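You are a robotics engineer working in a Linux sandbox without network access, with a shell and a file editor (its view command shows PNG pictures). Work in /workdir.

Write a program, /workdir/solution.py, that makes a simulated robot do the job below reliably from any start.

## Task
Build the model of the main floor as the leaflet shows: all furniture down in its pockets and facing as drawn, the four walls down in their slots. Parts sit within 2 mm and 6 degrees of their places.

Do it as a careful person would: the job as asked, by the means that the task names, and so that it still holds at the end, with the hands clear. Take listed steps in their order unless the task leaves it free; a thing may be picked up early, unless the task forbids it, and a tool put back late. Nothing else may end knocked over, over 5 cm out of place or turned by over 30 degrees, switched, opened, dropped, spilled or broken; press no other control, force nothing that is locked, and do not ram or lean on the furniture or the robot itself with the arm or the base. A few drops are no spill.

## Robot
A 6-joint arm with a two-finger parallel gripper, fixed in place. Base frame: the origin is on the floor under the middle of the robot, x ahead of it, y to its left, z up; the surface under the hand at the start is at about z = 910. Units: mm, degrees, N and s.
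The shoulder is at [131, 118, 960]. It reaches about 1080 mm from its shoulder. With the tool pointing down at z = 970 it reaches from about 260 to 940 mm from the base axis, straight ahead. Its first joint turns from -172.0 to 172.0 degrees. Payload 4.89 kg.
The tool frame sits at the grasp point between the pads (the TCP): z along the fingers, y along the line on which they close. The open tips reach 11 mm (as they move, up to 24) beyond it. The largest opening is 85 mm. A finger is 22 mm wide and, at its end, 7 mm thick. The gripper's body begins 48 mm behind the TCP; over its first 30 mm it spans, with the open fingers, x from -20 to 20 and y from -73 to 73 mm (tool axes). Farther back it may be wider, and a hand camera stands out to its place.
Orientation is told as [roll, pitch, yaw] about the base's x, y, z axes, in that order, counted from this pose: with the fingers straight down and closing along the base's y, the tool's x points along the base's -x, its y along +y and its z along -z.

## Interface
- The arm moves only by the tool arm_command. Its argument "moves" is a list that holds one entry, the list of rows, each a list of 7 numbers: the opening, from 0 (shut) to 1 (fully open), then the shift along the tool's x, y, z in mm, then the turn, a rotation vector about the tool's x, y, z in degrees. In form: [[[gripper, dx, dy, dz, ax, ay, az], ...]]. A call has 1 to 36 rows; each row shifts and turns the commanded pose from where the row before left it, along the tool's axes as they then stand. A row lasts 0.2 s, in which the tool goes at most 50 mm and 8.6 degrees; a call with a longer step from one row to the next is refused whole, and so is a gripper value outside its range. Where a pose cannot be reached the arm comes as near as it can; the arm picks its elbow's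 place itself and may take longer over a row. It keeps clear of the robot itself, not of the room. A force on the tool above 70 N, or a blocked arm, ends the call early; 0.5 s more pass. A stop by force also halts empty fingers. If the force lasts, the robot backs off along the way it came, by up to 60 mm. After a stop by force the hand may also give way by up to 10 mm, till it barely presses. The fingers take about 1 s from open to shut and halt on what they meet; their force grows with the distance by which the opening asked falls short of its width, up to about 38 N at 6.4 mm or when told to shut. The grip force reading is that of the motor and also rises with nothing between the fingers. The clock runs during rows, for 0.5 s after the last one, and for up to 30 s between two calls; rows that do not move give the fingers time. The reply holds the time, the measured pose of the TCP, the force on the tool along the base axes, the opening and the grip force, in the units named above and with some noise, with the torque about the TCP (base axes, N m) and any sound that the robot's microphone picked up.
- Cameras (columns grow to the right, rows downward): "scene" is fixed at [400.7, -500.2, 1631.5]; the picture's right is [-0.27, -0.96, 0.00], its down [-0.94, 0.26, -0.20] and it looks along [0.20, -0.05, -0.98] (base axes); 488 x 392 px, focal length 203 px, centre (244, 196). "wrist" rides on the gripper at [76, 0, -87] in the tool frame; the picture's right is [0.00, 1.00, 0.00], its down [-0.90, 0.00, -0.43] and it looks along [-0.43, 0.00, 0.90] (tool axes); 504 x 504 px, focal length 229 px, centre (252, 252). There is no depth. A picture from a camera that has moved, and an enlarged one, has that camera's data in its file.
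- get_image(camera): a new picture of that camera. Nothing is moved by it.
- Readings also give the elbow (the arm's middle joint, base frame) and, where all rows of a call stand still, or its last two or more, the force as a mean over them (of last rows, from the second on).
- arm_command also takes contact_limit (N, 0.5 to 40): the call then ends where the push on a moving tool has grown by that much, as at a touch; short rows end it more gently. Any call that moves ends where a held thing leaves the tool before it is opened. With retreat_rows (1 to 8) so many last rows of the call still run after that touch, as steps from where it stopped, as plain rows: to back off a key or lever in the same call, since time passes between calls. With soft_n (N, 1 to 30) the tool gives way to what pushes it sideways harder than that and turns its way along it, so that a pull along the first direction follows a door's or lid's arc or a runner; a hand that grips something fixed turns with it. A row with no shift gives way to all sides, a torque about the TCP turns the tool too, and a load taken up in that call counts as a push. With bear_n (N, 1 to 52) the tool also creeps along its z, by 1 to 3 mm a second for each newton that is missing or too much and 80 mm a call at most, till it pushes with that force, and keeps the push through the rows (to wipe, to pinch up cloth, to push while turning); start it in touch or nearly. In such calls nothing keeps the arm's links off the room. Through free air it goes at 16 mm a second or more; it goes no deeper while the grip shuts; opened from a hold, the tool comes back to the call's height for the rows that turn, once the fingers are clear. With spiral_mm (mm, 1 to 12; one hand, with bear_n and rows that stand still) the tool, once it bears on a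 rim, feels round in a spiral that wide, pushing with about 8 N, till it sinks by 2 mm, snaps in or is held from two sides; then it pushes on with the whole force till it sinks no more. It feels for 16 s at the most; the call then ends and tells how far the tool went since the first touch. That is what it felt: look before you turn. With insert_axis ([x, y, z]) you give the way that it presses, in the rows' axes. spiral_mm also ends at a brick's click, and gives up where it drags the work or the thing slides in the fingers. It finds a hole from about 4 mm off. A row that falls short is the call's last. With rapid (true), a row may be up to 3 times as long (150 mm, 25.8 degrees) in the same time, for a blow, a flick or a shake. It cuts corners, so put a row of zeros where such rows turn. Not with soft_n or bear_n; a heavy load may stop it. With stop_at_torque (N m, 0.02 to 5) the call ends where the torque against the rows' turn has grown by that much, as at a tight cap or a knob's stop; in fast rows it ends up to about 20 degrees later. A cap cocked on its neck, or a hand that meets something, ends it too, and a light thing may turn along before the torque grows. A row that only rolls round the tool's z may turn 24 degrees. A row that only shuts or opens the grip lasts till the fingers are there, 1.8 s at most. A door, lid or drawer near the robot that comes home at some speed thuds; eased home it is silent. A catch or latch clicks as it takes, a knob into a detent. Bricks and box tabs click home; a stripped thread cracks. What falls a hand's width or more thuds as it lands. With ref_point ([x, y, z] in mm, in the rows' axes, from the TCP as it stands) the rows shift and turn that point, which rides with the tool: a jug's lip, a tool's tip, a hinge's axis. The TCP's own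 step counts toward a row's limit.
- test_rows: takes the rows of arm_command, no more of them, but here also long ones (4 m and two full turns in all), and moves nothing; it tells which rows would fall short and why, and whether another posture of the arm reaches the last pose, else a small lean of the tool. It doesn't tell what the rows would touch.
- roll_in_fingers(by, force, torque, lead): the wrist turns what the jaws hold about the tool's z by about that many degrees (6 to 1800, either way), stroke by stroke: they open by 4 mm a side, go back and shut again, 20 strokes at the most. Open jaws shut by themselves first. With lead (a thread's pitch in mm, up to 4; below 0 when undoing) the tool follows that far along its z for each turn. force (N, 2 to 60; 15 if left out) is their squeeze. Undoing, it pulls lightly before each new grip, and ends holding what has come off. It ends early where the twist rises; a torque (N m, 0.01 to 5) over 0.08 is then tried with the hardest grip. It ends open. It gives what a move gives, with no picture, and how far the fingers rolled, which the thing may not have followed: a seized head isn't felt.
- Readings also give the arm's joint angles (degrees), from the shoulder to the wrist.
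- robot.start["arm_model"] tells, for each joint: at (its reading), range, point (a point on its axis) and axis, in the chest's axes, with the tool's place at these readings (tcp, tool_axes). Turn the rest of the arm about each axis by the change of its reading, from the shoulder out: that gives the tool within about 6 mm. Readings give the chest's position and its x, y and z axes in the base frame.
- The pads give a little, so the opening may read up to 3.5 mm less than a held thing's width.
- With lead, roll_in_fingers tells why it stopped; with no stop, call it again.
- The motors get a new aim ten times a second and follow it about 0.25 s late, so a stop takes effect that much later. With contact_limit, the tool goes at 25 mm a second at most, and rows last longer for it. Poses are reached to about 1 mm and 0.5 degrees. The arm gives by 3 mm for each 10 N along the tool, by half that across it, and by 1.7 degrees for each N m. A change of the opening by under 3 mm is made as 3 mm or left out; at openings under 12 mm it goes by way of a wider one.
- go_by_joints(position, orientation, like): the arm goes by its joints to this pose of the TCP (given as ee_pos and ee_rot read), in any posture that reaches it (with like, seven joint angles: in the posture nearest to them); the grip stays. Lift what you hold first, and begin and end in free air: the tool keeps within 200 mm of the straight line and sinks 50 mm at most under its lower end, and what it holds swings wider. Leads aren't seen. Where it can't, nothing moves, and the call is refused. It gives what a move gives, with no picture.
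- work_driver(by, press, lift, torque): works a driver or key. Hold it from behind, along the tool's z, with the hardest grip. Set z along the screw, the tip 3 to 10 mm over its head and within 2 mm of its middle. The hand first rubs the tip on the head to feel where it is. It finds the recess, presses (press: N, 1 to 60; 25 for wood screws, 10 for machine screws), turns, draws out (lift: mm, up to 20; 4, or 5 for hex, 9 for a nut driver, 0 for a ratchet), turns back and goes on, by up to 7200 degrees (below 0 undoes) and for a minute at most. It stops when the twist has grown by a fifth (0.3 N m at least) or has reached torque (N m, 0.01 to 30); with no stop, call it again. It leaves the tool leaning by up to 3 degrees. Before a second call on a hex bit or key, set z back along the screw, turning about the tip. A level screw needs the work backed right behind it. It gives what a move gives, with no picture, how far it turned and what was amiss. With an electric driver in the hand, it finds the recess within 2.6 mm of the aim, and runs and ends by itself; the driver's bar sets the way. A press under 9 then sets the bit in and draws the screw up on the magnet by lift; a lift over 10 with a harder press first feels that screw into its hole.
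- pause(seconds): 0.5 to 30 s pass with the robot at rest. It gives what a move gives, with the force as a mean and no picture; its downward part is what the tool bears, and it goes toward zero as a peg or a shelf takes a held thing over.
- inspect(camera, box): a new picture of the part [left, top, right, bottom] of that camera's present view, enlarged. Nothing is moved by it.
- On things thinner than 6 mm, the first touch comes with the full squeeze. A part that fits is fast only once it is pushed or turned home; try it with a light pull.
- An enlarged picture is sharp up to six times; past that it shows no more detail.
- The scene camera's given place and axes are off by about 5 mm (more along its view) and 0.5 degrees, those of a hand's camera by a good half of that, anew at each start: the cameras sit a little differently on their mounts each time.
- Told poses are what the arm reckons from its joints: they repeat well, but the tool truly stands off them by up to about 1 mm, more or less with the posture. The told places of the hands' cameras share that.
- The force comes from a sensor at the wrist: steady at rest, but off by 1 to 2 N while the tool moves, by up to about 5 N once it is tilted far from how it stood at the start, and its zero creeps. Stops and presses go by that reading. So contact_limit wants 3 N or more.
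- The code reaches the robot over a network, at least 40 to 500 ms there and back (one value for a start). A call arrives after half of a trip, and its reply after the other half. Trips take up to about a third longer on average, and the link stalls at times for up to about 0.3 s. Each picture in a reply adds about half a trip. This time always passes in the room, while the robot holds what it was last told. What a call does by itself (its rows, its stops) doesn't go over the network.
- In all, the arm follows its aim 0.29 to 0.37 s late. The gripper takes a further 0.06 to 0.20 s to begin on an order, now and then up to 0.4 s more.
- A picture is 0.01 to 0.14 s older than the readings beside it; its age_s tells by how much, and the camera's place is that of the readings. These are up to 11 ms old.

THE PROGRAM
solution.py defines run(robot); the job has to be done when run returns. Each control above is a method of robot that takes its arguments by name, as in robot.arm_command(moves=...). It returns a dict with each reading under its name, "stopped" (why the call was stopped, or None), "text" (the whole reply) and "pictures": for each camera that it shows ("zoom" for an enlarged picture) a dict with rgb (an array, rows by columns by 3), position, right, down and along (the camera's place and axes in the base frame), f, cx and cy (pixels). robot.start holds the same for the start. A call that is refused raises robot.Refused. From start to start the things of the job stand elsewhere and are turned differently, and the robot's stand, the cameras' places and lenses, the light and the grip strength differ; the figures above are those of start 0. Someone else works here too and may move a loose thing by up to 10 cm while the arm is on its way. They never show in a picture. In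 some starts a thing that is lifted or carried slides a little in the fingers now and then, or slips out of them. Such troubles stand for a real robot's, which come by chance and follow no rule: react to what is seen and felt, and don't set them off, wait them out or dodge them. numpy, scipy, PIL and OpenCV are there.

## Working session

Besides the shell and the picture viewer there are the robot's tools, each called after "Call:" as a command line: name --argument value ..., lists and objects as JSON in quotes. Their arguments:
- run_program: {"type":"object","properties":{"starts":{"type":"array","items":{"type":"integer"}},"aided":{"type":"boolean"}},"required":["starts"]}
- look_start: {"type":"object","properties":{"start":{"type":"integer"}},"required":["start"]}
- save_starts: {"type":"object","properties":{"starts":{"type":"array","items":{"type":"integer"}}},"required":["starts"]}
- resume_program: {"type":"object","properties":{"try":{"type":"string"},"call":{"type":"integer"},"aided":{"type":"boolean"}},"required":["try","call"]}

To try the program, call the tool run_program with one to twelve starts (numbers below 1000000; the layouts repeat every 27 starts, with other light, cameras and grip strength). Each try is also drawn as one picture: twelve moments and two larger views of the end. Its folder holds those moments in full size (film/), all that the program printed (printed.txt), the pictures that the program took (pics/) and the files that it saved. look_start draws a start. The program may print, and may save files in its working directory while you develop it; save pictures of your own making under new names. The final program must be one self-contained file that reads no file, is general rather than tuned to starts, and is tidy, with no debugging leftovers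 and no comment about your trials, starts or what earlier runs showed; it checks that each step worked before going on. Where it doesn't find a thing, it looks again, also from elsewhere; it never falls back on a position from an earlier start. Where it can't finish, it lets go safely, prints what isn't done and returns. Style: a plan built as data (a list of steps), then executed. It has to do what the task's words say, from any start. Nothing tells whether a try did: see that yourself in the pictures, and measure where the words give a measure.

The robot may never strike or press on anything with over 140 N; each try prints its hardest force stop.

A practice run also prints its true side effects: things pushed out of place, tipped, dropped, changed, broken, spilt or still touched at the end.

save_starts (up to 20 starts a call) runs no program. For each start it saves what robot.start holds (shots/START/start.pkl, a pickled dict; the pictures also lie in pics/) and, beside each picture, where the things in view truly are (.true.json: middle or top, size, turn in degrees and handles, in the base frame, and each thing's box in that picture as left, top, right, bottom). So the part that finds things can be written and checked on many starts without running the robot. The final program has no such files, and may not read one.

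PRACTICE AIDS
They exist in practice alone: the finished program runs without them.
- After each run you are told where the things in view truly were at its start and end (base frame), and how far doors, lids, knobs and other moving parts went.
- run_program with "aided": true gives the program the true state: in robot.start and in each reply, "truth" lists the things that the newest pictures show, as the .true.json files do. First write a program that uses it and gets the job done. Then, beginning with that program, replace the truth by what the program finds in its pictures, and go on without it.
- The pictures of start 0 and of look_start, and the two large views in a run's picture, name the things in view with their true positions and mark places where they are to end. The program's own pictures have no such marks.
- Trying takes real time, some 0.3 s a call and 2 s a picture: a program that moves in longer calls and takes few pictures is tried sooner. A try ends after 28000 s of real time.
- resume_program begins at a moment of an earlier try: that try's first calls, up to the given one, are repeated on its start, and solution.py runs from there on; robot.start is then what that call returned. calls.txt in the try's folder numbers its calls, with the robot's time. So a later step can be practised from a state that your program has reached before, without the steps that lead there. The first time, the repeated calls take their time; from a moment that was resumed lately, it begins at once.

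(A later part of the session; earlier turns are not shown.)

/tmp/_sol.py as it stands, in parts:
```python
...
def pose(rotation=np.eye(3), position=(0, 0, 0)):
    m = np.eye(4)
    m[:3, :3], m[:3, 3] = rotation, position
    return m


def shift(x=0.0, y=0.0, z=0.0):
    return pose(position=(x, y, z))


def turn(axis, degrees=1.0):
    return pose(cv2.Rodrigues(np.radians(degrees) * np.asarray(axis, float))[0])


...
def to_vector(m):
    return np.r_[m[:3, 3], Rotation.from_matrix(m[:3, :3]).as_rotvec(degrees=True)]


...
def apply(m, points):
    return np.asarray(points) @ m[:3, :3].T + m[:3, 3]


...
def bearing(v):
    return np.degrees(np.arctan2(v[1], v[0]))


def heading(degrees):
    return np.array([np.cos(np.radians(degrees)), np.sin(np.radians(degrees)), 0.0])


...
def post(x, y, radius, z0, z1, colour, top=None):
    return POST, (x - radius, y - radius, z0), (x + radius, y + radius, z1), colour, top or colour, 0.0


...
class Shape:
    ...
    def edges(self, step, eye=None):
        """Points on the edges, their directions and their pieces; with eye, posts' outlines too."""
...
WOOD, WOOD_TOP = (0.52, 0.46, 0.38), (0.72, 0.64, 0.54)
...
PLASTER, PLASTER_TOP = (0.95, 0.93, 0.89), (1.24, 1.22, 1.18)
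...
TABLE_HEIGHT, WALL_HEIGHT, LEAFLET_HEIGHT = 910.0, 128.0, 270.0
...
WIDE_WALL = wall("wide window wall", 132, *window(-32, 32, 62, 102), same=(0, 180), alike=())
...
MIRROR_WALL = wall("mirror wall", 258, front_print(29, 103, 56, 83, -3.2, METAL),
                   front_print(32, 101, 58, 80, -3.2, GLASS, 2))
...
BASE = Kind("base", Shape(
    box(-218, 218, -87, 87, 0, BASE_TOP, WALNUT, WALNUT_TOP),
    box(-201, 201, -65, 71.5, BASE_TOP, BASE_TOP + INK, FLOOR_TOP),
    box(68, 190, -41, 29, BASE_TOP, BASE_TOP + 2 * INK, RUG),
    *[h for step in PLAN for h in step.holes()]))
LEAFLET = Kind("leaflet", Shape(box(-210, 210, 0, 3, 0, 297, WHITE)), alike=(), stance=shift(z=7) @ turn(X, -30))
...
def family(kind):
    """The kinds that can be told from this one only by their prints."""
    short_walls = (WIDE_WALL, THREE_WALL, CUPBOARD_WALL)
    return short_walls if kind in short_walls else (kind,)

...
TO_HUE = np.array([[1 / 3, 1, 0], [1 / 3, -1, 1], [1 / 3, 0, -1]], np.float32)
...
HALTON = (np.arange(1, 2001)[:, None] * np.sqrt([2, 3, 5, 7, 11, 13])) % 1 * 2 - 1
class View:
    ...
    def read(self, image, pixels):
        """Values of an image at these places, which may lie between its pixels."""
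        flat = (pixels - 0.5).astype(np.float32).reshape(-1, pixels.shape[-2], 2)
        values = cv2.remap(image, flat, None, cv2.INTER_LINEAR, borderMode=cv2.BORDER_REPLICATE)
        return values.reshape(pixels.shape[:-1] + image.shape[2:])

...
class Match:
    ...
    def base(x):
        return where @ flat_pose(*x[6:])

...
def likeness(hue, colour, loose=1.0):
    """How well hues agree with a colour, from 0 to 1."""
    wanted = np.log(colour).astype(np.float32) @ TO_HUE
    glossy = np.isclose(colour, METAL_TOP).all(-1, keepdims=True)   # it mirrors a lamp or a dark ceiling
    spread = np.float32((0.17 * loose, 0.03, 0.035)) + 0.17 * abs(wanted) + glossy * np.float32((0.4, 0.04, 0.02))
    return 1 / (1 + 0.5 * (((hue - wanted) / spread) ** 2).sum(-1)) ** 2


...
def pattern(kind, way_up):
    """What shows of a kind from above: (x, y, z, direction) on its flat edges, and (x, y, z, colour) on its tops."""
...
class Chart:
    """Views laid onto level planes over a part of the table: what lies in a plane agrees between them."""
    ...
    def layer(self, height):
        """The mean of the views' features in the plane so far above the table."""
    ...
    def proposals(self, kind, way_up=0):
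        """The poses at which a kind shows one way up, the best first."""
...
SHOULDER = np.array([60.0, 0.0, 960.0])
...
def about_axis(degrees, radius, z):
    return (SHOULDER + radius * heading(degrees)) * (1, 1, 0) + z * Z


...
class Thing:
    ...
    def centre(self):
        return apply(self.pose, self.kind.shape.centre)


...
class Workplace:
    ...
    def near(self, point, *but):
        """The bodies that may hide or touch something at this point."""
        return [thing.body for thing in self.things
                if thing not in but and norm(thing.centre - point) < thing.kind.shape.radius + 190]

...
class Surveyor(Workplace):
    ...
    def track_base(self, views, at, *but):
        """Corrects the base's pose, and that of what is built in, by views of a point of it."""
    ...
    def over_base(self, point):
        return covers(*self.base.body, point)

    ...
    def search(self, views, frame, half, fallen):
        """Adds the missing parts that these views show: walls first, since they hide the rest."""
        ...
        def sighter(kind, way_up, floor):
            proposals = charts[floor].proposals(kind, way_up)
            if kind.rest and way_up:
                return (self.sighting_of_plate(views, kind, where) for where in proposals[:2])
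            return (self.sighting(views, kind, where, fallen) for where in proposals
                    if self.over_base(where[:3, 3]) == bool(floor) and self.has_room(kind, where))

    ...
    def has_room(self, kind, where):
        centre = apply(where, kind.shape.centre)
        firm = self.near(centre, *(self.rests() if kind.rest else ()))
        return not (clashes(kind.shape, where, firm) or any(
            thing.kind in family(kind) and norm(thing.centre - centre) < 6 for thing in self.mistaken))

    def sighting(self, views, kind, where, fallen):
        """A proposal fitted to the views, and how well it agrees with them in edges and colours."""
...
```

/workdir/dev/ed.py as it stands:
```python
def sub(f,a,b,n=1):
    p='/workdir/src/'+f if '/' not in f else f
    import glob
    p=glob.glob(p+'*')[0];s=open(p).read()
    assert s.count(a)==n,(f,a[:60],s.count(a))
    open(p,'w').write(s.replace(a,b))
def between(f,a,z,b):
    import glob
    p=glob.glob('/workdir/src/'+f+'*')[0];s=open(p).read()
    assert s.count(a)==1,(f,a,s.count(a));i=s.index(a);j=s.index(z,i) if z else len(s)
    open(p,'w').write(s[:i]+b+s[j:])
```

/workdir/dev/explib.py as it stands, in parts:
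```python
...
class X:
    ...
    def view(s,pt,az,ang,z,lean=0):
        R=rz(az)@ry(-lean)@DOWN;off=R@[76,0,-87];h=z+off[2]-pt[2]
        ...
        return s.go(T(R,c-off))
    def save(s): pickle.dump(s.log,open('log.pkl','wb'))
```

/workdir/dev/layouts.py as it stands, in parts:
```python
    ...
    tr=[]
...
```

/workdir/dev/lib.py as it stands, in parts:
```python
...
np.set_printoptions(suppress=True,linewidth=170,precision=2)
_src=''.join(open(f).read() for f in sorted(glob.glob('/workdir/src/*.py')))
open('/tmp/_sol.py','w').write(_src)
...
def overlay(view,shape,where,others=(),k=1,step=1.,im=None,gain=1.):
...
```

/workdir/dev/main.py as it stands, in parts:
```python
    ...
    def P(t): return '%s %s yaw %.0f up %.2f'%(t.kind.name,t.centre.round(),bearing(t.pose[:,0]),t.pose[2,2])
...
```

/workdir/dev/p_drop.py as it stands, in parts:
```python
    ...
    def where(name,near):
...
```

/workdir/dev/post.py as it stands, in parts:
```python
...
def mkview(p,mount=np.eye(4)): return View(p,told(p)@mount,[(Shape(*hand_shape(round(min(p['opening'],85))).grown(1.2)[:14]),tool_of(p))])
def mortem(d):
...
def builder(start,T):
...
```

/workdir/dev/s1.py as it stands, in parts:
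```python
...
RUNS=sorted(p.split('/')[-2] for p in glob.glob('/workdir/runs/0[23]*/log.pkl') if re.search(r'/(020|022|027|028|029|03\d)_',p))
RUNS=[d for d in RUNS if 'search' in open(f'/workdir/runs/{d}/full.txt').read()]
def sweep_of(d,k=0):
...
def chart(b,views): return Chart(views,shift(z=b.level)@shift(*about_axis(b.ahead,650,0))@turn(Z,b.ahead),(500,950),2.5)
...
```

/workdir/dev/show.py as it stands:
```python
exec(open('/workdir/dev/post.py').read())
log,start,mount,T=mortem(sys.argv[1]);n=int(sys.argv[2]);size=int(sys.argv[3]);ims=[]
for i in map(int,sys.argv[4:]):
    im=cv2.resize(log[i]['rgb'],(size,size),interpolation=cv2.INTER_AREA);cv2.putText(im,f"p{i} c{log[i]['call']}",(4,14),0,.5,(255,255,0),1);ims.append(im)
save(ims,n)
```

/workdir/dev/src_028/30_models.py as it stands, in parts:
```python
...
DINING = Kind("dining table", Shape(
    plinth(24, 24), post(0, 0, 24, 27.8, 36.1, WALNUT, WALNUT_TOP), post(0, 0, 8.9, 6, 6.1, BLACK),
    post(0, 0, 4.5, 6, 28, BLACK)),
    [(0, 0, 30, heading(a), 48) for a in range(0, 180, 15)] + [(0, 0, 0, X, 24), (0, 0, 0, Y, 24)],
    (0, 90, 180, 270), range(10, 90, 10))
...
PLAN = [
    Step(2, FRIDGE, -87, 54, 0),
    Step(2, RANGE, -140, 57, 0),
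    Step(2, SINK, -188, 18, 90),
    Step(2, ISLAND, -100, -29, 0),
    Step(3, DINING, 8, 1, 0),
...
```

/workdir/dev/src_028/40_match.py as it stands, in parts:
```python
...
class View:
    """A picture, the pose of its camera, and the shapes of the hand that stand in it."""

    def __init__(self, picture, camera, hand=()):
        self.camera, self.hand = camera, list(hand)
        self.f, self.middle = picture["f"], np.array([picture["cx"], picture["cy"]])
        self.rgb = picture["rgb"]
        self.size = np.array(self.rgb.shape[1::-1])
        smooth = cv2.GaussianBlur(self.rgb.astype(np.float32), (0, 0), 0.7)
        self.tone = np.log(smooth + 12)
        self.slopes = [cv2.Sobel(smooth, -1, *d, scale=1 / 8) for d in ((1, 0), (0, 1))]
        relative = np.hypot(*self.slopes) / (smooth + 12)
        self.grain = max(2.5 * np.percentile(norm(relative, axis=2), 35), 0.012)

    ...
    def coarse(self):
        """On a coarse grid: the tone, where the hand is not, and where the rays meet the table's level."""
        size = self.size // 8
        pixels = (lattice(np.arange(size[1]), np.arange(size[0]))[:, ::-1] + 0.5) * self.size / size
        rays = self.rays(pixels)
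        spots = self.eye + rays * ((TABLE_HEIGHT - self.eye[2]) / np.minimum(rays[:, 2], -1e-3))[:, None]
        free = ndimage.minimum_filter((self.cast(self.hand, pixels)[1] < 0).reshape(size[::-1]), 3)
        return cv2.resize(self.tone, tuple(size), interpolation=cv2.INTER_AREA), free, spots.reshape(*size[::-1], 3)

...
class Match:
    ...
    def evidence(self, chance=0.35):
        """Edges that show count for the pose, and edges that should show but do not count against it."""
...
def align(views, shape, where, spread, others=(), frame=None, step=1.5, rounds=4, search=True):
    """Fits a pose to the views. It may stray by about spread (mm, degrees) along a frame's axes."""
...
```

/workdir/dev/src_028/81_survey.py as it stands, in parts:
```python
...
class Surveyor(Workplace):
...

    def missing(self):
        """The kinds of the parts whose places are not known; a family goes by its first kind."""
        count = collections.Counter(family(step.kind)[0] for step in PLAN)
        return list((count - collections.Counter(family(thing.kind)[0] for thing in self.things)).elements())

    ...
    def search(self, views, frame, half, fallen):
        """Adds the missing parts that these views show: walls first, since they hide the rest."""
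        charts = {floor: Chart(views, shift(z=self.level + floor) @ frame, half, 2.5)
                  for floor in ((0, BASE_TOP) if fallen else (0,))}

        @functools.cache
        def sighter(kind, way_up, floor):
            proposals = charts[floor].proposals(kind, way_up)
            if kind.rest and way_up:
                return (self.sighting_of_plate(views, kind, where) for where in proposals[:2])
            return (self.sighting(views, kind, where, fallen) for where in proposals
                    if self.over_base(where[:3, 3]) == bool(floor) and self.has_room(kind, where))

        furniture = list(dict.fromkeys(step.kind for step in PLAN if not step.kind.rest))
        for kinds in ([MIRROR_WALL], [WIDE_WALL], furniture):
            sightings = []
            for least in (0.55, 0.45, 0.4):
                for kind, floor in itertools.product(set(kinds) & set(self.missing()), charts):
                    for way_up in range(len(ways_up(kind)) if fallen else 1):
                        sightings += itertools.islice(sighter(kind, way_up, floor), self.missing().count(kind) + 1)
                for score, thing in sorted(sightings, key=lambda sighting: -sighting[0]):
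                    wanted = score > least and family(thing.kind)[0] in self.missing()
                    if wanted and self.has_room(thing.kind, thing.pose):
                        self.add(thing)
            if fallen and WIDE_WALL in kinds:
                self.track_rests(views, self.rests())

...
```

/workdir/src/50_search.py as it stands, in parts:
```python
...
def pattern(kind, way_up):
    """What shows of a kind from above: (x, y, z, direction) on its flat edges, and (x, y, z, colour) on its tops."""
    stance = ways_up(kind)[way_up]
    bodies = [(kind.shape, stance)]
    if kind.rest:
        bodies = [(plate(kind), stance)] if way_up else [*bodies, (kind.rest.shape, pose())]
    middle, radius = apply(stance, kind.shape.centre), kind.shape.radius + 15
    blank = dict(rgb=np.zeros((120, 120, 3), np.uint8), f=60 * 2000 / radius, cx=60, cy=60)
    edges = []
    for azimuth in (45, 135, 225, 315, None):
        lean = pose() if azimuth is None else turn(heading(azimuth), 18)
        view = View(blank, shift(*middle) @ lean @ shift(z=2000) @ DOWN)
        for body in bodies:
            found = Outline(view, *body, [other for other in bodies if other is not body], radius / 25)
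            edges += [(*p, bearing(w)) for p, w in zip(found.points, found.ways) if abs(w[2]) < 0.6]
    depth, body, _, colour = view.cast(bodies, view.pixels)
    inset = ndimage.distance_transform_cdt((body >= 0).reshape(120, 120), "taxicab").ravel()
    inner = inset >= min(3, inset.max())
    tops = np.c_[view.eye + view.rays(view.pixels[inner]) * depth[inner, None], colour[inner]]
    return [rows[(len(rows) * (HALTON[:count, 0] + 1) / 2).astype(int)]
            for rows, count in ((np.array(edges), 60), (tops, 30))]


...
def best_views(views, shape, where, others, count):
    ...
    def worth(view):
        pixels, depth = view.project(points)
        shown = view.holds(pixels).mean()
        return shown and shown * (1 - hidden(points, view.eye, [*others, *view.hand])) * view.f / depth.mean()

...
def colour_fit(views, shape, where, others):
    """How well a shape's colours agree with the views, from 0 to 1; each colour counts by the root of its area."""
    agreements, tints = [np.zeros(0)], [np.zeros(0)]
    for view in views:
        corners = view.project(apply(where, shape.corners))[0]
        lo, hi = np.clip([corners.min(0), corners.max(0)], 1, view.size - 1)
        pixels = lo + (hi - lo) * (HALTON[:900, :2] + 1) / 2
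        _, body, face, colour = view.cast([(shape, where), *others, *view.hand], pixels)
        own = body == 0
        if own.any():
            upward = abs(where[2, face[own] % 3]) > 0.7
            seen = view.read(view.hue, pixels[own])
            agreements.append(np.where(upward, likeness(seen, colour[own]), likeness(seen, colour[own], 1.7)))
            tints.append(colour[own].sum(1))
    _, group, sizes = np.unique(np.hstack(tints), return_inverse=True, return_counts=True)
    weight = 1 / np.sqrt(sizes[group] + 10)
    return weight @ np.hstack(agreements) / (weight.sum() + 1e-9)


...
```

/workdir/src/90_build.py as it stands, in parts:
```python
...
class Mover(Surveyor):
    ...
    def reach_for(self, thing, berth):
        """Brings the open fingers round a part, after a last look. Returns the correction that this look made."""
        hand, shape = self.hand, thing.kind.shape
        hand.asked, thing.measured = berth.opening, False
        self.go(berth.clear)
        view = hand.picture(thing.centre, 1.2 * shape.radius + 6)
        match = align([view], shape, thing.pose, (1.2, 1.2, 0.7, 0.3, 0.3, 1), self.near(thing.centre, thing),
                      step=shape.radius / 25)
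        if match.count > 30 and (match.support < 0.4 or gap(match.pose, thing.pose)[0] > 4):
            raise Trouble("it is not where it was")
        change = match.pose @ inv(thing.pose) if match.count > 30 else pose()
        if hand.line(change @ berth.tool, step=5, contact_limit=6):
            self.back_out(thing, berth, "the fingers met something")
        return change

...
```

View /workdir/view/m.png

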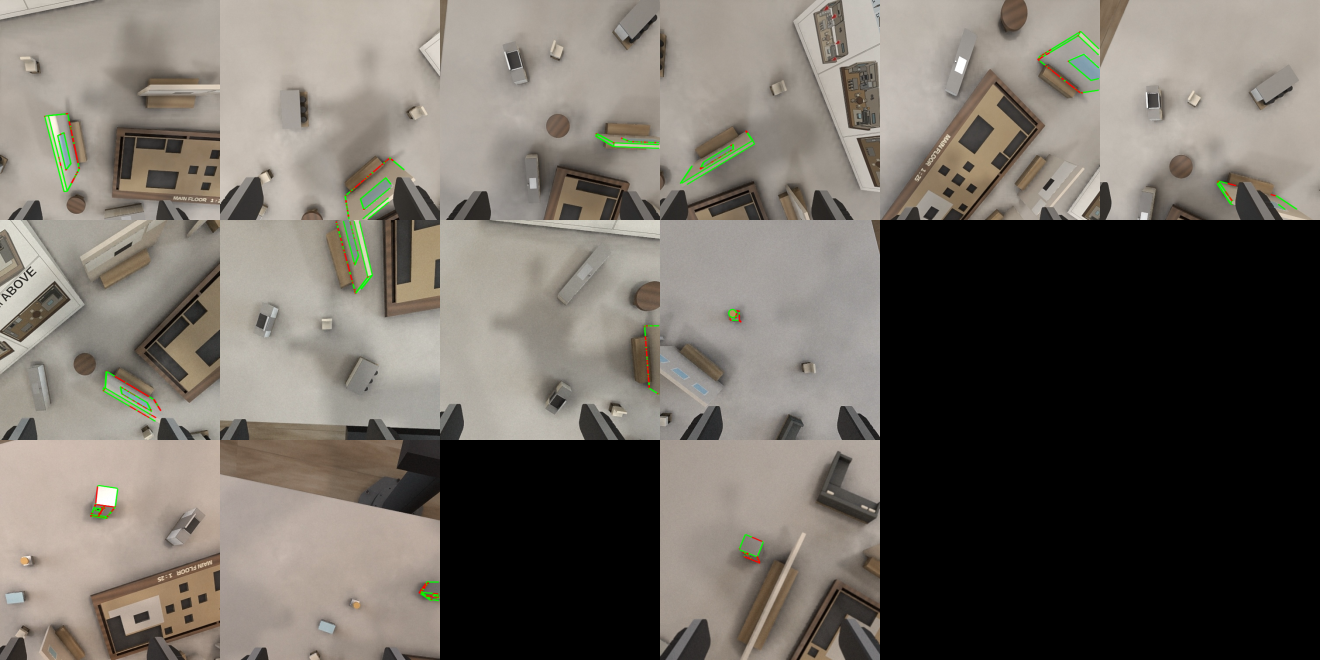

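```bash
cd /workdir; grep -n "\.hand\b" src/40* src/45* src/50* | cut -c1-150; grep -n "view.hand" src/8* src/9* dev/*.py | cut -c1-120; python3 - <<'EOF'
exec(open('/workdir/dev/ed.py').read())
import re,glob
for f in glob.glob('/workdir/src/*.py'):
    s=open(f).read();t=s.replace('view.hand','view.screens')
    if '40_' in f:
        t=t.replace('self.hand','self.screens').replace('camera, hand=()','camera, screens=()').replace('camera, list(hand)','camera, list(screens)')
        t=t.replace('and the shapes of the hand that stand in it.','and the bodies, such as the fingers, that screen parts of it off.').replace('where the hand is not','where no screen is')
    if t!=s: open(f,'w').write(t)
sub('81','''        charts = {floor: Chart(''','''        for view in views:
            view.screens += [thing.body for thing in self.things if thing.kind is LEAFLET]
        charts = {floor: Chart(''')
sub('81','''            proposals = charts[floor].proposals(kind, way_up)
''','''            proposals = [where for where in charts[floor].proposals(kind, way_up) if self.on_table(where[:3, 3])]
''')
sub('81','''            for least in (0.55, 0.45, 0.4):
''','''            for least, spare in ((0.55, 1), (0.45, 4), (0.4, 16)):
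''')
sub('81','''                        sightings += itertools.islice(sighter(kind, way_up, floor), self.missing().count(kind) + 1)
''','''                        tries = self.missing().count(kind) + (1 if way_up or floor else spare)
                        sightings += itertools.islice(sighter(kind, way_up, floor), tries)
''')
sub('81','''    def missing(self):''','''    def on_table(self, point):
        """Whether a point lies beyond the table's near edge and within the arm's reach."""
        towards, distance = self.edge
        return (point - SHOULDER) @ heading(towards) > distance - 30 and norm((point - SHOULDER)[:2]) < 1120

    def missing(self):''')
EOF
cat > dev/s2.py <<'EOF'
import sys;A=sys.argv[1:];sys.argv=sys.argv[:1]
exec(open('/workdir/dev/s1.py').read())
CASES=[(d,0) for d in RUNS if d[:3]>'021']+[('029_start3',1),('029_start3',2),('029_start12',1),('029_start12',2),('028_start65',1),('028_start65',2),('022_start11',1),('028_start73',1),('029_start5',1),('028_start62',1)]
for d,k in CASES[int(A[0])::2]:
    b,views=sweep_of(d,k);T=b.things;T0=mortem(d)[3];b.things=[T[0],T0[1]];t0=time.time()
    e=re.search(r'edge \[\s*(\S+)\s+(\S+?)\s*\]',open(f'/workdir/runs/{d}/full.txt').read());b.edge=float(e[1]),float(e[2])
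    b.search(views,shift(*about_axis(b.ahead,650,0))@turn(Z,b.ahead),(500,950),False)
    unk=[(t.kind.name,t.centre.round()[:2].tolist()) for t in b.things[2:] if t.kind.name!='wall rest' and not any(norm(t.centre-o.centre)<12 for o in T)]
    lost=[o.kind.name for o in T[1:] if o.kind.name not in('wall rest','leaflet') and not any(norm(t.centre-o.centre)<12 for t in b.things)]
    print(d,k,'%.0fs'%(time.time()-t0),'missing',[x.name for x in b.missing()],'lost',lost,'other',[u for u in unk if 'three' not in u[0]],flush=True)
EOF
export OMP_NUM_THREADS=1; (timeout 1500 python3 dev/s2.py 0  > /tmp/o1.txt 2>&1 & timeout 1500 python3 dev/s2.py 1 > /tmp/o2.txt 2>&1; wait); cat /tmp/o1.txt /tmp/o2.txt | sort
```

```text
src/40_match.py:13:        self.camera, self.hand = camera, list(hand)
src/40_match.py:41:        free = ndimage.minimum_filter((self.cast(self.hand, pixels)[1] < 0).reshape(size[::-1]), 3)
src/40_match.py:111:        bodies = [(shape, where), *others, *view.hand]
src/40_match.py:120:        free = (body[:2] == 0).any(0) & (body < len(bodies) - len(view.hand)).all(0)
src/50_search.py:166:        return shown and shown * (1 - hidden(points, view.eye, [*others, *view.hand])) * view.f / depth.mean()
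src/50_search.py:187:        _, body, face, colour = view.cast([(shape, where), *others, *view.hand], pixels)
src/90_build.py:163:            view.hand.append((Shape(*shape.grown(1)), thing.pose))
src/90_build.py:237:        view.hand.append((Shape(*self.load.kind.shape.grown(1)), self.load.pose))
dev/solution_022.py:488:        bodies = [(shape, where), *others, *view.hand]
dev/solution_022.py:497:        free = (body[:2] == 0).any(0) & (body < len(bodies) - len(view.hand)).all(0)
dev/solution_022.py:787:        return shown and shown * (1 - hidden(points, view.eye, [*others, *view.hand])) * view.f 
dev/solution_022.py:808:        _, body, face, colour = view.cast([(shape, where), *others, *view.hand], pixels)
dev/solution_022.py:1788:            view.hand.append((Shape(*shape.grown(1)), thing.pose))
022_start0 0 15s missing [] lost [] other []
022_start11 0 19s missing [] lost [] other []
022_start11 1 20s missing ['wide window wall'] lost ['wide window wall'] other []
022_start15 0 14s missing [] lost [] other []
022_start29 0 14s missing [] lost [] other []
022_start35 0 19s missing ['lamp table'] lost [] other []
022_start4 0 15s missing [] lost [] other []
027_start56 0 16s missing [] lost [] other []
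027_start61 0 16s missing [] lost [] other []
027_start75 0 21s missing ['wide window wall'] lost ['cupboard wall'] other []
027_start76 0 15s missing [] lost [] other [('lamp table', [447.0, -425.0])]
028_start56 0 15s missing [] lost [] other []
028_start62 0 18s missing ['lamp table'] lost [] other []
028_start62 1 17s missing [] lost [] other [('lamp table', [865.0, -487.0])]
028_start64 0 14s missing [] lost [] other []
028_start65 0 19s missing [] lost [] other []
028_start65 1 17s missing ['chair'] lost ['chair', 'wide window wall'] other [('wide window wall', [-155.0, -1142.0])]
028_start65 2 15s missing [] lost [] other []
028_start68 0 16s missing [] lost [] other [('wide window wall', [186.0, -693.0])]
028_start73 0 22s missing ['wide window wall'] lost ['wide window wall'] other [('lamp table', [519.0, -434.0]), ('coffee table', [550.0, -626.0]), ('chair', [656.0, -555.0])]
028_start73 1 18s missing [] lost [] other [('lamp table', [520.0, -434.0]), ('coffee table', [551.0, -627.0]), ('chair', [656.0, -555.0])]
029_start0 0 16s missing [] lost [] other []
029_start12 0 15s missing [] lost [] other []
029_start12 1 15s missing [] lost [] other []
029_start12 2 21s missing [] lost [] other []
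029_start3 0 14s missing [] lost [] other [('chair', [865.0, -73.0])]
029_start3 1 20s missing [] lost [] other [('chair', [865.0, -73.0])]
029_start3 2 16s missing [] lost [] other [('chair', [865.0, -73.0])]
029_start5 0 20s missing ['fridge'] lost ['fridge'] other []
029_start5 1 19s missing [] lost [] other []
029_start6 0 14s missing [] lost [] other [('wide window wall', [634.0, -299.0])]
029_start9 0 19s missing [] lost [] other []
```

```bash
cd /workdir; cat > /tmp/f5.py <<'EOF'
import sys;sys.argv=sys.argv[:1]
exec(open('/workdir/dev/s1.py').read())
K=WIDE_WALL;edges,tops=pattern(K,0);print(np.unique(edges[:,2].round(),return_counts=True),np.unique(tops[:,2].round(),return_counts=True),np.unique(tops[:,3:],axis=0))
ims=[]
for d,k in (('022_start11',1),('027_start75',0),('028_start65',1),('028_start73',0),('029_start6',0)):
    b,views=sweep_of(d,k)
    for v in views: v.screens+=[mortem(d)[3][1].body] if v is views[0] else views[0].screens[-1:]
    ch=chart(b,views)
    def comp(P):
        W=inv(ch.corner)@P@inv(K.stance);yaw=bearing(W[:,0])
        def at(p): 
            q=apply(W,p[:3]);return ch.layer(round(p[2]))[:,int(np.clip(round(q[1]/2.5),0,760)),int(np.clip(round(q[0]/2.5),0,400))]
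        e=np.array([at(p)[3:5]@heading(2*(p[3]+yaw))[:2] for p in edges]);c=np.array([likeness(at(p)[:3],p[3:])*at(p)[5] for p in tops]);hi=tops[:,2]>100
        return '%s edge top %.2f mid %.2f low %.2f'%(P[:2,3].round(),e[edges[:,2]>110].mean(),e[(edges[:,2]>30)&(edges[:,2]<110)].mean(),e[edges[:,2]<30].mean())+' all %.2f colour %.2f'%(e.mean(),c.mean())+str(np.mean([at(p)[:3] for p in tops[hi]],0))+str(np.mean([at(p)[:3] for p in tops[~hi]],0))
    pr=[p for p in ch.proposals(K) if b.on_table(p[:3,3]) and not b.over_base(p[:3,3])]
    for t in b.things:
        if t.kind in family(K):
            r=next(((i,p) for i,p in enumerate(pr) if norm(p[:2,3]-t.pose[:2,3])<12),(None,t.pose));print(d,t.kind.name[:5],r[0],comp(r[1]))
    for i,p in list(enumerate(pr))[5:30:8]: print('      ',i,comp(p))
print(np.log(PLASTER_TOP)@TO_HUE,np.log(WOOD_TOP)@TO_HUE)
EOF
OMP_NUM_THREADS=1 python3 /tmp/f5.py 2>&1 | grep -v Warn
```

```text
(array([ 20., 108., 128.]), array([24,  4, 32])) (array([ 20., 128.]), array([25,  5])) [[0.72 0.64 0.54]
 [1.24 1.22 1.18]]
022_start11 cupbo 2 [ 545. -556.] edge top 0.48 mid 0.72 low 0.43 all 0.48 colour 0.48[0.06 0.02 0.03][-0.34  0.08  0.13]
022_start11 wide  36 [ 604. -330.] edge top 0.43 mid 0.41 low 0.44 all 0.43 colour 0.22[-0.    0.02  0.03][-0.3   0.04  0.09]
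       5 [ 374. -729.] edge top 0.52 mid 0.73 low 0.42 all 0.49 colour 0.45[0.01 0.03 0.06][-0.31  0.08  0.13]
       13 [ -114. -1071.] edge top 0.58 mid 0.68 low 0.21 all 0.44 colour 0.33[-0.35  0.04  0.05][-0.65  0.09  0.14]
       21 [-300. -891.] edge top 0.73 mid -0.27 low -0.13 all 0.32 colour 0.41[-0.84  0.07  0.11][-0.68  0.12  0.17]
       29 [-312. -931.] edge top 0.58 mid 0.32 low -0.08 all 0.30 colour 0.39[-0.58  0.05  0.08][-0.69  0.11  0.16]
027_start75 cupbo 6 [911. -50.] edge top 0.44 mid 0.71 low 0.42 all 0.45 colour 0.43[0.06 0.02 0.03][-0.33  0.08  0.12]
027_start75 wide  5 [810. 145.] edge top 0.55 mid 0.63 low 0.51 all 0.54 colour 0.34[0.04 0.03 0.05][-0.34  0.06  0.11]
       5 [810. 145.] edge top 0.55 mid 0.63 low 0.51 all 0.54 colour 0.34[0.04 0.03 0.05][-0.34  0.06  0.11]
       13 [ 618. -906.] edge top 0.28 mid 0.32 low 0.29 all 0.29 colour 0.49[-0.57  0.11  0.16][-0.52  0.09  0.14]
       21 [ 880. -269.] edge top 0.28 mid 0.47 low 0.45 all 0.36 colour 0.29[-0.4   0.02  0.01][-0.3   0.06  0.08]
       29 [ 328. -599.] edge top 0.31 mid 0.32 low 0.28 all 0.30 colour 0.33[-0.47  0.07  0.11][-0.46  0.08  0.12]
028_start65 cupbo 0 [ 542. -560.] edge top 0.62 mid 0.76 low 0.60 all 0.62 colour 0.49[0.07 0.02 0.03][-0.34  0.08  0.13]
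028_start65 wide  24 [ 604. -330.] edge top 0.63 mid 0.39 low 0.60 all 0.60 colour 0.20[-0.05  0.01  0.02][-0.31  0.05  0.09]
       5 [ 410. -700.] edge top 0.57 mid 0.70 low 0.50 all 0.55 colour 0.51[0.02 0.03 0.04][-0.31  0.09  0.14]
       13 [-272. -975.] edge top 0.76 mid 0.62 low -0.08 all 0.42 colour 0.47[-0.56  0.06  0.09][-0.63  0.11  0.15]
       21 [-374. -703.] edge top 0.23 mid 0.64 low 0.52 all 0.38 colour 0.44[-0.7   0.12  0.17][-0.55  0.1   0.13]
       29 [-259. -988.] edge top 0.60 mid 0.51 low -0.07 all 0.33 colour 0.48[-0.54  0.06  0.08][-0.62  0.11  0.15]
028_start73 cupbo 9 [833.  25.] edge top 0.40 mid 0.38 low 0.35 all 0.38 colour 0.45[0.1  0.02 0.03][-0.32  0.08  0.12]
028_start73 wide  35 [620. 161.] edge top 0.44 mid 0.44 low 0.35 all 0.40 colour 0.19[0.09 0.01 0.01][-0.3   0.04  0.09]
028_start73 three 4 [ 663. -411.] edge top 0.63 mid 0.76 low 0.55 all 0.61 colour 0.27[0.06 0.03 0.04][-0.47  0.09  0.15]
       5 [ 664. -808.] edge top 0.93 mid 0.04 low -0.05 all 0.48 colour 0.37[-0.65  0.05  0.06][-0.58  0.11  0.14]
       13 [ 543. -810.] edge top 0.75 mid -0.01 low -0.07 all 0.37 colour 0.39[-0.64  0.04  0.07][-0.59  0.11  0.15]
       21 [ 456. -913.] edge top 0.70 mid 0.71 low 0.07 all 0.45 colour 0.25[-0.4   0.05  0.08][-0.77  0.11  0.15]
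       29 [ 467. -877.] edge top 0.58 mid 0.03 low 0.06 all 0.33 colour 0.30[-0.44  0.05  0.08][-0.72  0.11  0.16]
029_start6 cupbo 2 [824.  58.] edge top 0.55 mid 0.50 low 0.45 all 0.50 colour 0.52[0.08 0.03 0.03][-0.32  0.09  0.13]
029_start6 wide  6 [535. 264.] edge top 0.65 mid 0.77 low 0.42 all 0.57 colour 0.39[0.16 0.   0.  ][-0.32  0.08  0.12]
       5 [ 806. -134.] edge top 0.51 mid 0.62 low 0.49 all 0.51 colour 0.46[0.16 0.01 0.02][-0.29  0.08  0.13]
       13 [ 703. -774.] edge top 0.42 mid 0.28 low 0.15 all 0.30 colour 0.57[-0.68  0.1   0.15][-0.58  0.11  0.16]
       21 [ 583. -780.] edge top 0.66 mid -0.27 low -0.16 all 0.27 colour 0.55[-0.79  0.07  0.1 ][-0.62  0.12  0.17]
       29 [ 592. -783.] edge top 0.51 mid -0.26 low -0.06 all 0.23 colour 0.55[-0.62  0.04  0.06][-0.62  0.12  0.16]
[0.19 0.02 0.03] [-0.46  0.12  0.17]
```

```bash
cd /workdir; python3 - <<'EOF'
exec(open('/workdir/dev/ed.py').read())
sub('50','''    return [rows[(len(rows) * (HALTON[:count, 0] + 1) / 2).astype(int)]
''','''    if kind.rest and not way_up:    # the wall's narrow top counts as much as its rest, whose colour a floor may have
        tops = np.repeat(tops, np.where(tops[:, 2] > WALL_HEIGHT / 2, 5, 1), axis=0)
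    return [rows[(len(rows) * (HALTON[:count, 0] + 1) / 2).astype(int)]
''')
sub('81','''                    if wanted and self.has_room(thing.kind, thing.pose):''','''                    if wanted and self.on_table(thing.centre) and self.has_room(thing.kind, thing.pose):''')
EOF
cat > /tmp/f6.py <<'EOF'
import sys;A=sys.argv[1:];sys.argv=sys.argv[:1]
exec(open('/workdir/dev/s1.py').read())
for K in (WIDE_WALL,MIRROR_WALL): print(np.unique(pattern(K,0)[1][:,2].round(),return_counts=True))
CASES=[(d,0) for d in RUNS if d[:3>0 and 3]>'026']+[('022_start11',1),('022_start11',0),('028_start65',1),('028_start73',1),('029_start3',2)]
for d,k in CASES[int(A[0])::2]:
    b,views=sweep_of(d,k);T0=mortem(d)[3]
    for v in views: v.screens+=[T0[1].body]
    ch=chart(b,views);out=[];T=b.things;t0=time.time()
    for K in (MIRROR_WALL,WIDE_WALL):
        b.things=[t for t in T if t.kind in (BASE,LEAFLET) or K is WIDE_WALL and t.kind in (MIRROR_WALL,MIRROR_WALL.rest)]
        pr=[p for p in ch.proposals(K) if b.on_table(p[:3,3]) and not b.over_base(p[:3,3]) and b.has_room(K,p)]
        for t in T:
            if t.kind in family(K):
                r=next((i for i,p in enumerate(pr) if norm(p[:2,3]-t.pose[:2,3])<12),None);out.append('%s r%s %.2f'%(t.kind.name[:5],r,b.sighting(views,K,pr[r],False)[0] if r is not None else 0))
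    print(d,k,out,flush=True)
EOF
export OMP_NUM_THREADS=1; (timeout 570 python3 /tmp/f6.py 0  > /tmp/o1.txt 2>&1 & timeout 570 python3 /tmp/f6.py 1 > /tmp/o2.txt 2>&1; wait); cat /tmp/o1.txt /tmp/o2.txt | sort
```

```text
(array([ 20., 128.]), array([15, 15]))
(array([ 20., 128.]), array([15, 15]))
(array([ 20., 128.]), array([17, 13]))
(array([ 20., 128.]), array([17, 13]))
022_start11 0 ['mirro r0 0.85', 'cupbo r1 0.79', 'wide  r2 0.68']
022_start11 1 ['mirro r0 0.82', 'cupbo r0 0.83', 'wide  r4 0.65']
027_start56 0 ['mirro r0 0.90', 'cupbo r0 0.88', 'wide  r1 0.67']
027_start61 0 ['mirro r0 0.77', 'cupbo r0 0.85', 'wide  r1 0.69']
027_start75 0 ['mirro r0 0.90', 'cupbo r0 0.84', 'wide  r1 0.69']
027_start76 0 ['mirro r0 0.77', 'cupbo r2 0.86', 'wide  r1 0.62', 'three r0 0.66']
028_start56 0 ['mirro r0 0.89', 'cupbo r0 0.89', 'wide  r1 0.67']
028_start62 0 ['mirro r0 0.64', 'cupbo r1 0.64', 'wide  r0 0.59', 'three r4 0.56']
028_start64 0 ['mirro r0 0.79', 'cupbo r2 0.62', 'wide  r1 0.70']
028_start65 0 ['mirro r0 0.88', 'cupbo r1 0.78', 'wide  r2 0.72']
028_start65 1 ['mirro r0 0.83', 'cupbo r0 0.86', 'wide  r2 0.67']
028_start68 0 ['mirro r0 0.59', 'cupbo r2 0.78', 'wide  r1 0.70']
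028_start73 0 ['mirro r0 0.73', 'cupbo r2 0.74', 'wide  r4 0.61', 'three r0 0.69']
028_start73 1 ['mirro r0 0.71', 'cupbo r0 0.78', 'wide  r3 0.61', 'three r1 0.57']
029_start0 0 ['mirro r0 0.78', 'cupbo r3 0.87', 'wide  r0 0.63']
029_start12 0 ['mirro r0 0.78', 'cupbo r0 0.77', 'wide  r1 0.67']
029_start3 0 ['mirro r0 0.87', 'cupbo r1 0.86', 'wide  r0 0.74', 'three r3 0.68']
029_start3 2 ['mirro r0 0.86', 'cupbo r1 0.82', 'wide  r0 0.77', 'three r4 0.65']
029_start5 0 ['mirro r0 0.73', 'cupbo r1 0.62', 'wide  r0 0.62']
029_start6 0 ['mirro r0 0.94', 'cupbo r1 0.64', 'wide  r2 0.65']
029_start9 0 ['mirro r0 0.75', 'cupbo r3 0.82', 'wide  r1 0.68']
```

```bash
cd /workdir; sed -n 1,32p runs/029_start5/full.txt | cut -c1-140; echo; grep -n -B12 -A12 "dining table: it did not" runs/029_start9/full.txt | cut -c1-140; python3 dev/show.py 029_start5 6 220 42 43 44 45 46 47 48 49 50 51 52 53 54 55 56 57 58 59
```

```text
[53 p25 134s] search missing ['fridge']
[87 p42 180s] search missing []
[0 p0 180s] survey edge [ -0.09 239.  ] level 911.1 n=22 missing []
[87 p42 188s] examine 1 0.53/582 fridge [ 941. -346.  948.] yaw -173 up 1.00
[91 p44 188s] plan lean 20 w30 tw0 cost 1.2+2.3+0.6 
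[108 p49 238s] feel_in timeout
   [102] taps [5.4, 5.4, 5.4, 5.4, 5.4, 5.5, 5.8] False
[119 p51 273s] feel_in stopped in row 3: it sank and bears agai
   [113] taps [5.3, 5.3, 5.3, 5.4, 5.4, 5.5, 5.5] False
[136 p53 325s] feel_in stopped in row 3: it sank and bears agai
   [124] taps [4.6, 4.6, 4.6, 4.6, 4.7, 4.7, 4.5, 4.5, 4.6, 4.6, 4.7, 4.7, 5.0] False
fridge: it did not go in
   [140 p53] in hand -2.7 -0.0 4.7 0.2 0.8 -0.3
[147 p56 356s] examine 1 0.66/478 fridge [528. 269. 949.] yaw -0 up 1.00
[149 p57 356s] plan lean 1 w34 tw0 cost 0.0+0.7+0.5 
   [156 p58] in hand 2.1 0.1 12.5 -0.1 0.4 -0.3
   [162] taps ok [0.2, 0.1] True
[167 p64 401s] examine 1 0.61/624 fridge off -0.1 1.0 -2.0 -0.5 -0.1 0.0
[175 p68 424s] examine 1 0.51/1052 range [ 555. -155.  936.] yaw 84 up 1.00
[179 p70 428s] plan lean 0 w24 tw0 cost 0.0+0.8+0.7 
   [188 p71] in hand 0.4 1.0 4.8 -0.3 -2.2 0.0
   [194] taps ok [0.4, 0.3] True
[199 p77 486s] examine 1 0.56/743 range off -0.2 -0.2 0.0 -0.8 0.2 -0.4
[201 p78 492s] examine 1 0.82/578 sink counter [704. 221. 936.] yaw 153 up 1.00
[205 p80 493s] plan lean 0 w24 tw0 cost 0.0+0.8+0.5 
   [218] taps ok [2.5, 2.1] True
[223 p86 552s] examine 1 0.72/473 sink counter off 0.4 0.2 0.3 0.2 0.1 -0.3
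[225 p87 559s] examine 1 0.69/519 island [866. 241. 932.] yaw 129 up 1.00
[229 p89 560s] plan lean 0 w72 tw0 cost 0.0+1.0+0.7 
   [235] STOP stopped in row 22: the held thing left the tool; the commanded pose is now the measured one [0.1 0.7 0.1]
island: it slipped out of the fingers
[242 p93 593s] search missing []

21-[149 p64 407s] examine 1 0.79/298 dining table [705. 313. 929.] yaw 100 up 1.00
22-[153 p66 408s] plan lean 0 w48 tw0 cost 0.0+0.5+0.5 
23-   [164] taps ok [0.1, 0.0] True
24-[169 p72 440s] examine 1 0.63/281 dining table off -0.6 0.2 -0.7 -0.5 0.0 -22.7
25-[171 p73 443s] plan lean 1 w48 tw0 cost 0.0+0.5+0.5 
26-[188 p78 487s] feel_in timeout
27-   [182] taps [6.4, 6.4, 6.4, 6.4, 6.4, 6.4, 6.0] False
28-   [192 p78] in hand -0.4 0.2 0.5 -0.0 -4.1 0.0
29-[199 p80 529s] feel_in timeout
30-   [193] taps [5.8, 5.7, 5.6, 5.7, 5.6, 5.7, 5.5] False
31-[210 p82 563s] feel_in timeout
32-   [204] taps [6.1, 6.2, 6.1, 5.9, 5.9, 6.1, 6.2] False
33:dining table: it did not go in
34-   [214 p82] in hand -0.0 -0.1 -0.1 0.0 6.1 -0.0
35-[221 p85 588s] examine 1 0.72/370 dining table [726. 325. 929.] yaw -137 up 1.00
36-[223 p86 591s] plan lean 0 w48 tw0 cost 0.0+0.5+0.5 
37-   [234] taps ok [4.4, -0.5] True
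38-[239 p92 631s] examine 1 0.82/289 dining table off 0.4 -0.5 -0.0 -0.4 -0.4 -0.2
39-[247 p96 660s] examine 1 0.71/487 chair [772. 107. 932.] yaw 5 up 1.00
40-[251 p98 661s] plan lean 20 w20 tw0 cost 0.4+1.0+1.2 
41-   [258 p99] in hand -0.8 0.2 2.1 -0.1 1.0 0.1
42-   [261 p101] in hand 1.9 0.5 -1.7 -0.1 -0.7 -0.0
43-   [262] taps ok [0.1, -0.0] True
44-[267 p104 722s] examine 1 0.76/307 chair off 0.5 -0.3 -0.2 -0.0 -0.4 0.1
45-[269 p105 729s] examine 1 0.78/457 chair [ 427. -283.  933.] yaw 49 up 1.00
```

View /workdir/view/m.png

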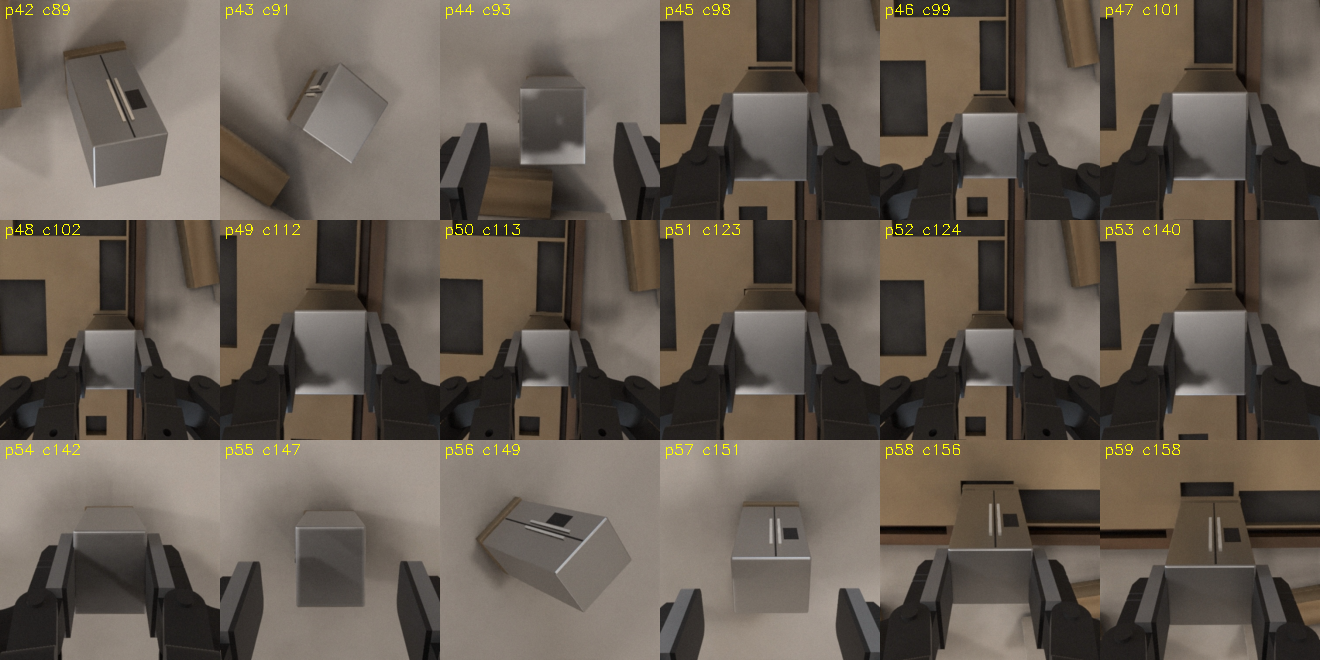

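```bash
cd /workdir; cat > /tmp/f7.py <<'EOF'
exec(open('/workdir/dev/post.py').read())
log,start,mount,T=mortem('029_start9');b=builder(start,T)
d=[t for t in T if t.kind is DINING][0];b.things=[t for t in T if t.kind in (BASE,DINING) or t.kind.name in ('fridge','range','sink counter','island')]
views=[mkview(log[i],mount) for i in (72,71)];others=b.near(d.centre,d);ims=[]
b.track_base(views,d.centre,d);others=b.near(d.centre,d)
P=b.base.pose@[s for s in PLAN if s.kind is DINING][0].place
for a in (0,-10,-22,10,22,45):
  for spread in ((2,2,2,1.5,1.5,3),(5,5,5,6,6,8)):
    m=align(views,DINING.shape,P@turn(Z,a),spread,others,P,DINING.shape.radius/25);print(a,to_vector(inv(P)@m.pose),round(m.support,3),round(m.count),round(m.evidence(),1))
for v in views: ims+=[v.rgb,overlay(v,DINING.shape,P,others)]
save([cv2.resize(i,(330,330)) for i in ims],4)
EOF
OMP_NUM_THREADS=1 python3 /tmp/f7.py; sed -n 85,92p src/30_models.py; sed -n 110,239p src/40_match.py
```

```text
0 [ 0.2   0.48 -0.67  0.01  0.53  0.65] 0.652 281 85.1
0 [ 0.73  0.68  0.12  0.81 -0.28  3.25] 0.582 288 66.8
-10 [ 0.22  0.58 -0.74  0.02  0.5  -8.73] 0.638 280 80.4
-10 [ 0.21  0.69 -0.82  0.13  0.52 -1.36] 0.648 276 82.3
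-22 [  0.21   0.58  -0.74  -0.03   0.51 -22.18] 0.63 281 78.7
-22 [  0.71   0.71   0.11   0.87  -0.11 -17.18] 0.593 274 66.5
10 [ 0.23  0.64 -0.8   0.13  0.5   9.15] 0.633 280 79.3
10 [ 0.23  0.69 -0.83  0.19  0.49 11.54] 0.645 279 82.4
22 [ 0.21  0.68 -0.82  0.23  0.5  22.02] 0.639 276 79.9
22 [ 0.72  0.71  0.1   0.76 -0.41 23.9 ] 0.602 272 68.3
45 [ 0.23  0.65 -0.8   0.29  0.44 44.97] 0.644 272 80.0
45 [ 0.24  0.65 -0.8   0.3   0.43 45.96] 0.642 273 79.8
DINING = Kind("dining table", Shape(
    plinth(24, 24), post(0, 0, 24, 27.8, 36.1, WALNUT, WALNUT_TOP), post(0, 0, 8.9, 6, 6.1, BLACK),
    post(0, 0, 4.5, 6, 28, BLACK)),
    [(0, 0, 30, heading(a), 48) for a in range(0, 180, 15)] + [(0, 0, 0, X, 24), (0, 0, 0, Y, 24)],
    (0, 90, 180, 270), range(10, 90, 10))
CHAIR = Kind("chair", Shape(
    plinth(20, 20), box(-10, 10, -10, 10, 17, 25.5, CREAM, CREAM_TOP, 1),
    box(-10, 10, 5.5, 10, 25, 42, CREAM, CREAM_TOP, 1),
        across = unit(along) @ [[0, 1], [-1, 0]]
        bodies = [(shape, where), *others, *view.screens]
        probes = pixels + np.array([-0.1, 0.1, -2.0, 2.0])[:, None, None] * across
        hit, body, face, colour = (a.reshape(4, len(points), *a.shape[1:])
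                                   for a in view.cast(bodies, probes.reshape(-1, 2)))
        hit = np.minimum(hit, 1e4)
        label = body * 3 + face % 3 + 1000 * colour.sum(2)
        shows = (hit[:2].min(0) > depth - 0.5) & (abs(hit[:2] - depth).min(0) < 2.5)
        jump = abs(hit[0] - hit[1]) > 2.5
        is_edge = jump | (label[0] != label[1])
        free = (body[:2] == 0).any(0) & (body < len(bodies) - len(view.screens)).all(0)
        keep = shows & is_edge & free
        outward = np.where(hit[0] < hit[1], 1.0, -1.0)
        plane = unit(np.cross(ways, points - view.eye))
        plane *= np.sign((plane @ view.camera[:3, :2] * across).sum(1))[:, None]
        rounding = shape.bevel[pieces] * (abs(plane @ where[:3, :3]).sum(1) - 1) * jump
        self.points = (points - plane * (outward * rounding)[:, None])[keep]
        self.pixels, self.depth = view.project(self.points)
        self.across, self.ways = across[keep], ways[keep]
        self.pieces = pieces[keep]
        step_in_tone = np.log(colour[1] / colour[0]).mean(1)[keep]
        self.sign = np.sign(step_in_tone) * (abs(step_in_tone) > 0.5)
        lone = (label[0] == label[2]) & (label[1] == label[3])
        sharp = jump | (shape.bevel[pieces] == 0)
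        self.weight = (np.where(lone, 1.0, 0.15) * np.where(sharp, 1.0, 0.2) * np.minimum(length / 0.25, 1))[keep]

    def jacobian(self, frame):
        """Pixels by which each point moves across its edge for mm and degrees in a frame."""
        view = self.view
        slant = (self.across * (self.pixels - view.middle)).sum(1) / view.f
        push = np.c_[self.across, -slant] @ view.camera[:3, :3].T @ frame[:3, :3]
        push *= (view.f / self.depth)[:, None]
        return np.c_[push, np.radians(np.cross(apply(inv(frame), self.points), push))]

    def profiles(self, offsets):
        """Slope of the picture across the edge at these offsets, and how clear it is (0 to 1)."""
        view, n = self.view, self.across[:, None]
        at = self.pixels[:, None] + offsets[:, None] * n
        gx, gy = (view.read(s, at) for s in view.slopes)
        normal, sideways = gx * n[..., :1] + gy * n[..., 1:], gy * n[..., :1] - gx * n[..., 1:]
        slope = np.sqrt(np.maximum((normal ** 2).sum(2) - 3 * (sideways ** 2).sum(2), 0))
        strongest = ndimage.maximum_filter1d(slope, 1 + 2 * int(2.6 / (offsets[1] - offsets[0])))
        slope *= (normal.sum(2) * self.sign[:, None] >= 0) & view.holds(at, 1)
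        contrast = (slope / np.exp(view.read(view.tone, at).mean(2))) ** 2
        no_halo = np.clip(2.5 * slope / (strongest + 1e-6) - 0.4, 0, 1)
        return slope, no_halo * contrast / (contrast + view.grain ** 2)

    def peaks(self, reach):
        """Offset of the nearest clear edge in the picture, and how clear it is."""
        offsets = np.arange(-reach - 2.5, reach + 2.6, 0.5)
        slope, clear, offsets = (a[..., 4:-4] for a in (*self.profiles(offsets), offsets))
        left, top, right = slope[:, :-2], slope[:, 1:-1], slope[:, 2:]
        worth = ((top >= left) & (top > right)) * clear[:, 1:-1]
        best = (worth * top ** 0.3 / (1 + (offsets[1:-1] / reach) ** 2)).argmax(1)
        left, top, right, worth = (a[np.arange(len(best)), best] for a in (left, top, right, worth))
        fine = 0.25 * (right - left) / np.maximum(2 * top - left - right, 1e-6)
        return offsets[best + 1] + np.clip(fine, -0.25, 0.25), worth


@dataclass
class Match:
    """A pose found in pictures: the share of its edges that show, and its information matrix."""
    pose: np.ndarray
    support: float = 0.0
    count: float = 0.0
    information: np.ndarray = field(default_factory=lambda: np.zeros((6, 6)))

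    def evidence(self, chance=0.35):
        """Edges that show count for the pose, and edges that should show but do not count against it."""
        return self.count * (self.support - chance)


def align(views, shape, where, spread, others=(), frame=None, step=1.5, rounds=4, search=True):
    """Fits a pose to the views. It may stray by about spread (mm, degrees) along a frame's axes."""
    frame = pose(position=apply(where, shape.centre)) if frame is None else frame
    spread = np.asarray(spread, float)
    change = np.zeros(6)

    def moved():
        return frame @ to_pose(change * spread) @ inv(frame) @ where

    def outlines():
        found = [Outline(v, shape, moved(), others, step) for v in views]
        found = [o for o in found if len(o.points)]
        return found, [o.jacobian(frame) * spread for o in found]

    for width in ((1.5, 0.4) if search else ()):
        found, jacobians = outlines()
        change += best_change(found, jacobians, width) if found else 0
    match = Match(where)
    for i in range(rounds):
        found, jacobians = outlines()
        if not found:
            return match
        offset, clear = np.hstack([o.peaks(3.0 if i < rounds / 2 else 2.0) for o in found])
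        weight, jacobian = np.hstack([o.weight for o in found]), np.vstack(jacobians)
        more = np.zeros(6)
        for tolerance in (1.5, 1.0, 0.7, 0.6):
            misfit = offset - jacobian @ more
            trust = weight * clear / (1 + (misfit / tolerance) ** 2) ** 2
            information = jacobian.T @ (jacobian * trust[:, None])
            more = np.linalg.solve(information + np.eye(6), jacobian.T @ (trust * offset) - change)
        change += more
        support = weight @ (clear * np.exp(-(misfit / 1.3) ** 2)) / weight.sum()
        scale = np.maximum(spread, 1e-9)
        match = Match(moved(), support, weight.sum(), information / np.outer(scale, scale))
        if i and abs(jacobian @ more).max() < 0.3:
            break
    return match


def best_change(outlines, jacobians, width):
    """Among changes of up to width spreads, the one that lays most edges on edges of the picture."""
    tables = []
    for outline, jacobian in zip(outlines, jacobians):
        reach = int(min(1.3 * width * norm(jacobian, axis=1).max(), 60)) + 3
        clear = outline.profiles(np.arange(-reach, reach + 1.0))[1]
        clear -= 0.6 * ndimage.uniform_filter1d(clear, 11, axis=1)
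        tables.append((clear * outline.weight[:, None], reach, jacobian.astype(np.float32)))
    best = np.zeros(6)
    for zoom, count in ((1.0, 1200), (0.3, 300), (0.1, 200)):
        tries = np.vstack([best, best + zoom * width * HALTON[:count]]).astype(np.float32)
        total = 0
        for clear, reach, jacobian in tables:
            soft = ndimage.gaussian_filter1d(clear, max(0.7, 0.08 * zoom * reach), axis=1)
            at = np.clip(jacobian @ tries.T + (reach + 0.5), 0, 2 * reach).astype(int)
            total = total + np.take_along_axis(soft, at, 1).sum(0)
        best = tries[np.argmax(total)].astype(float)
    return best
```

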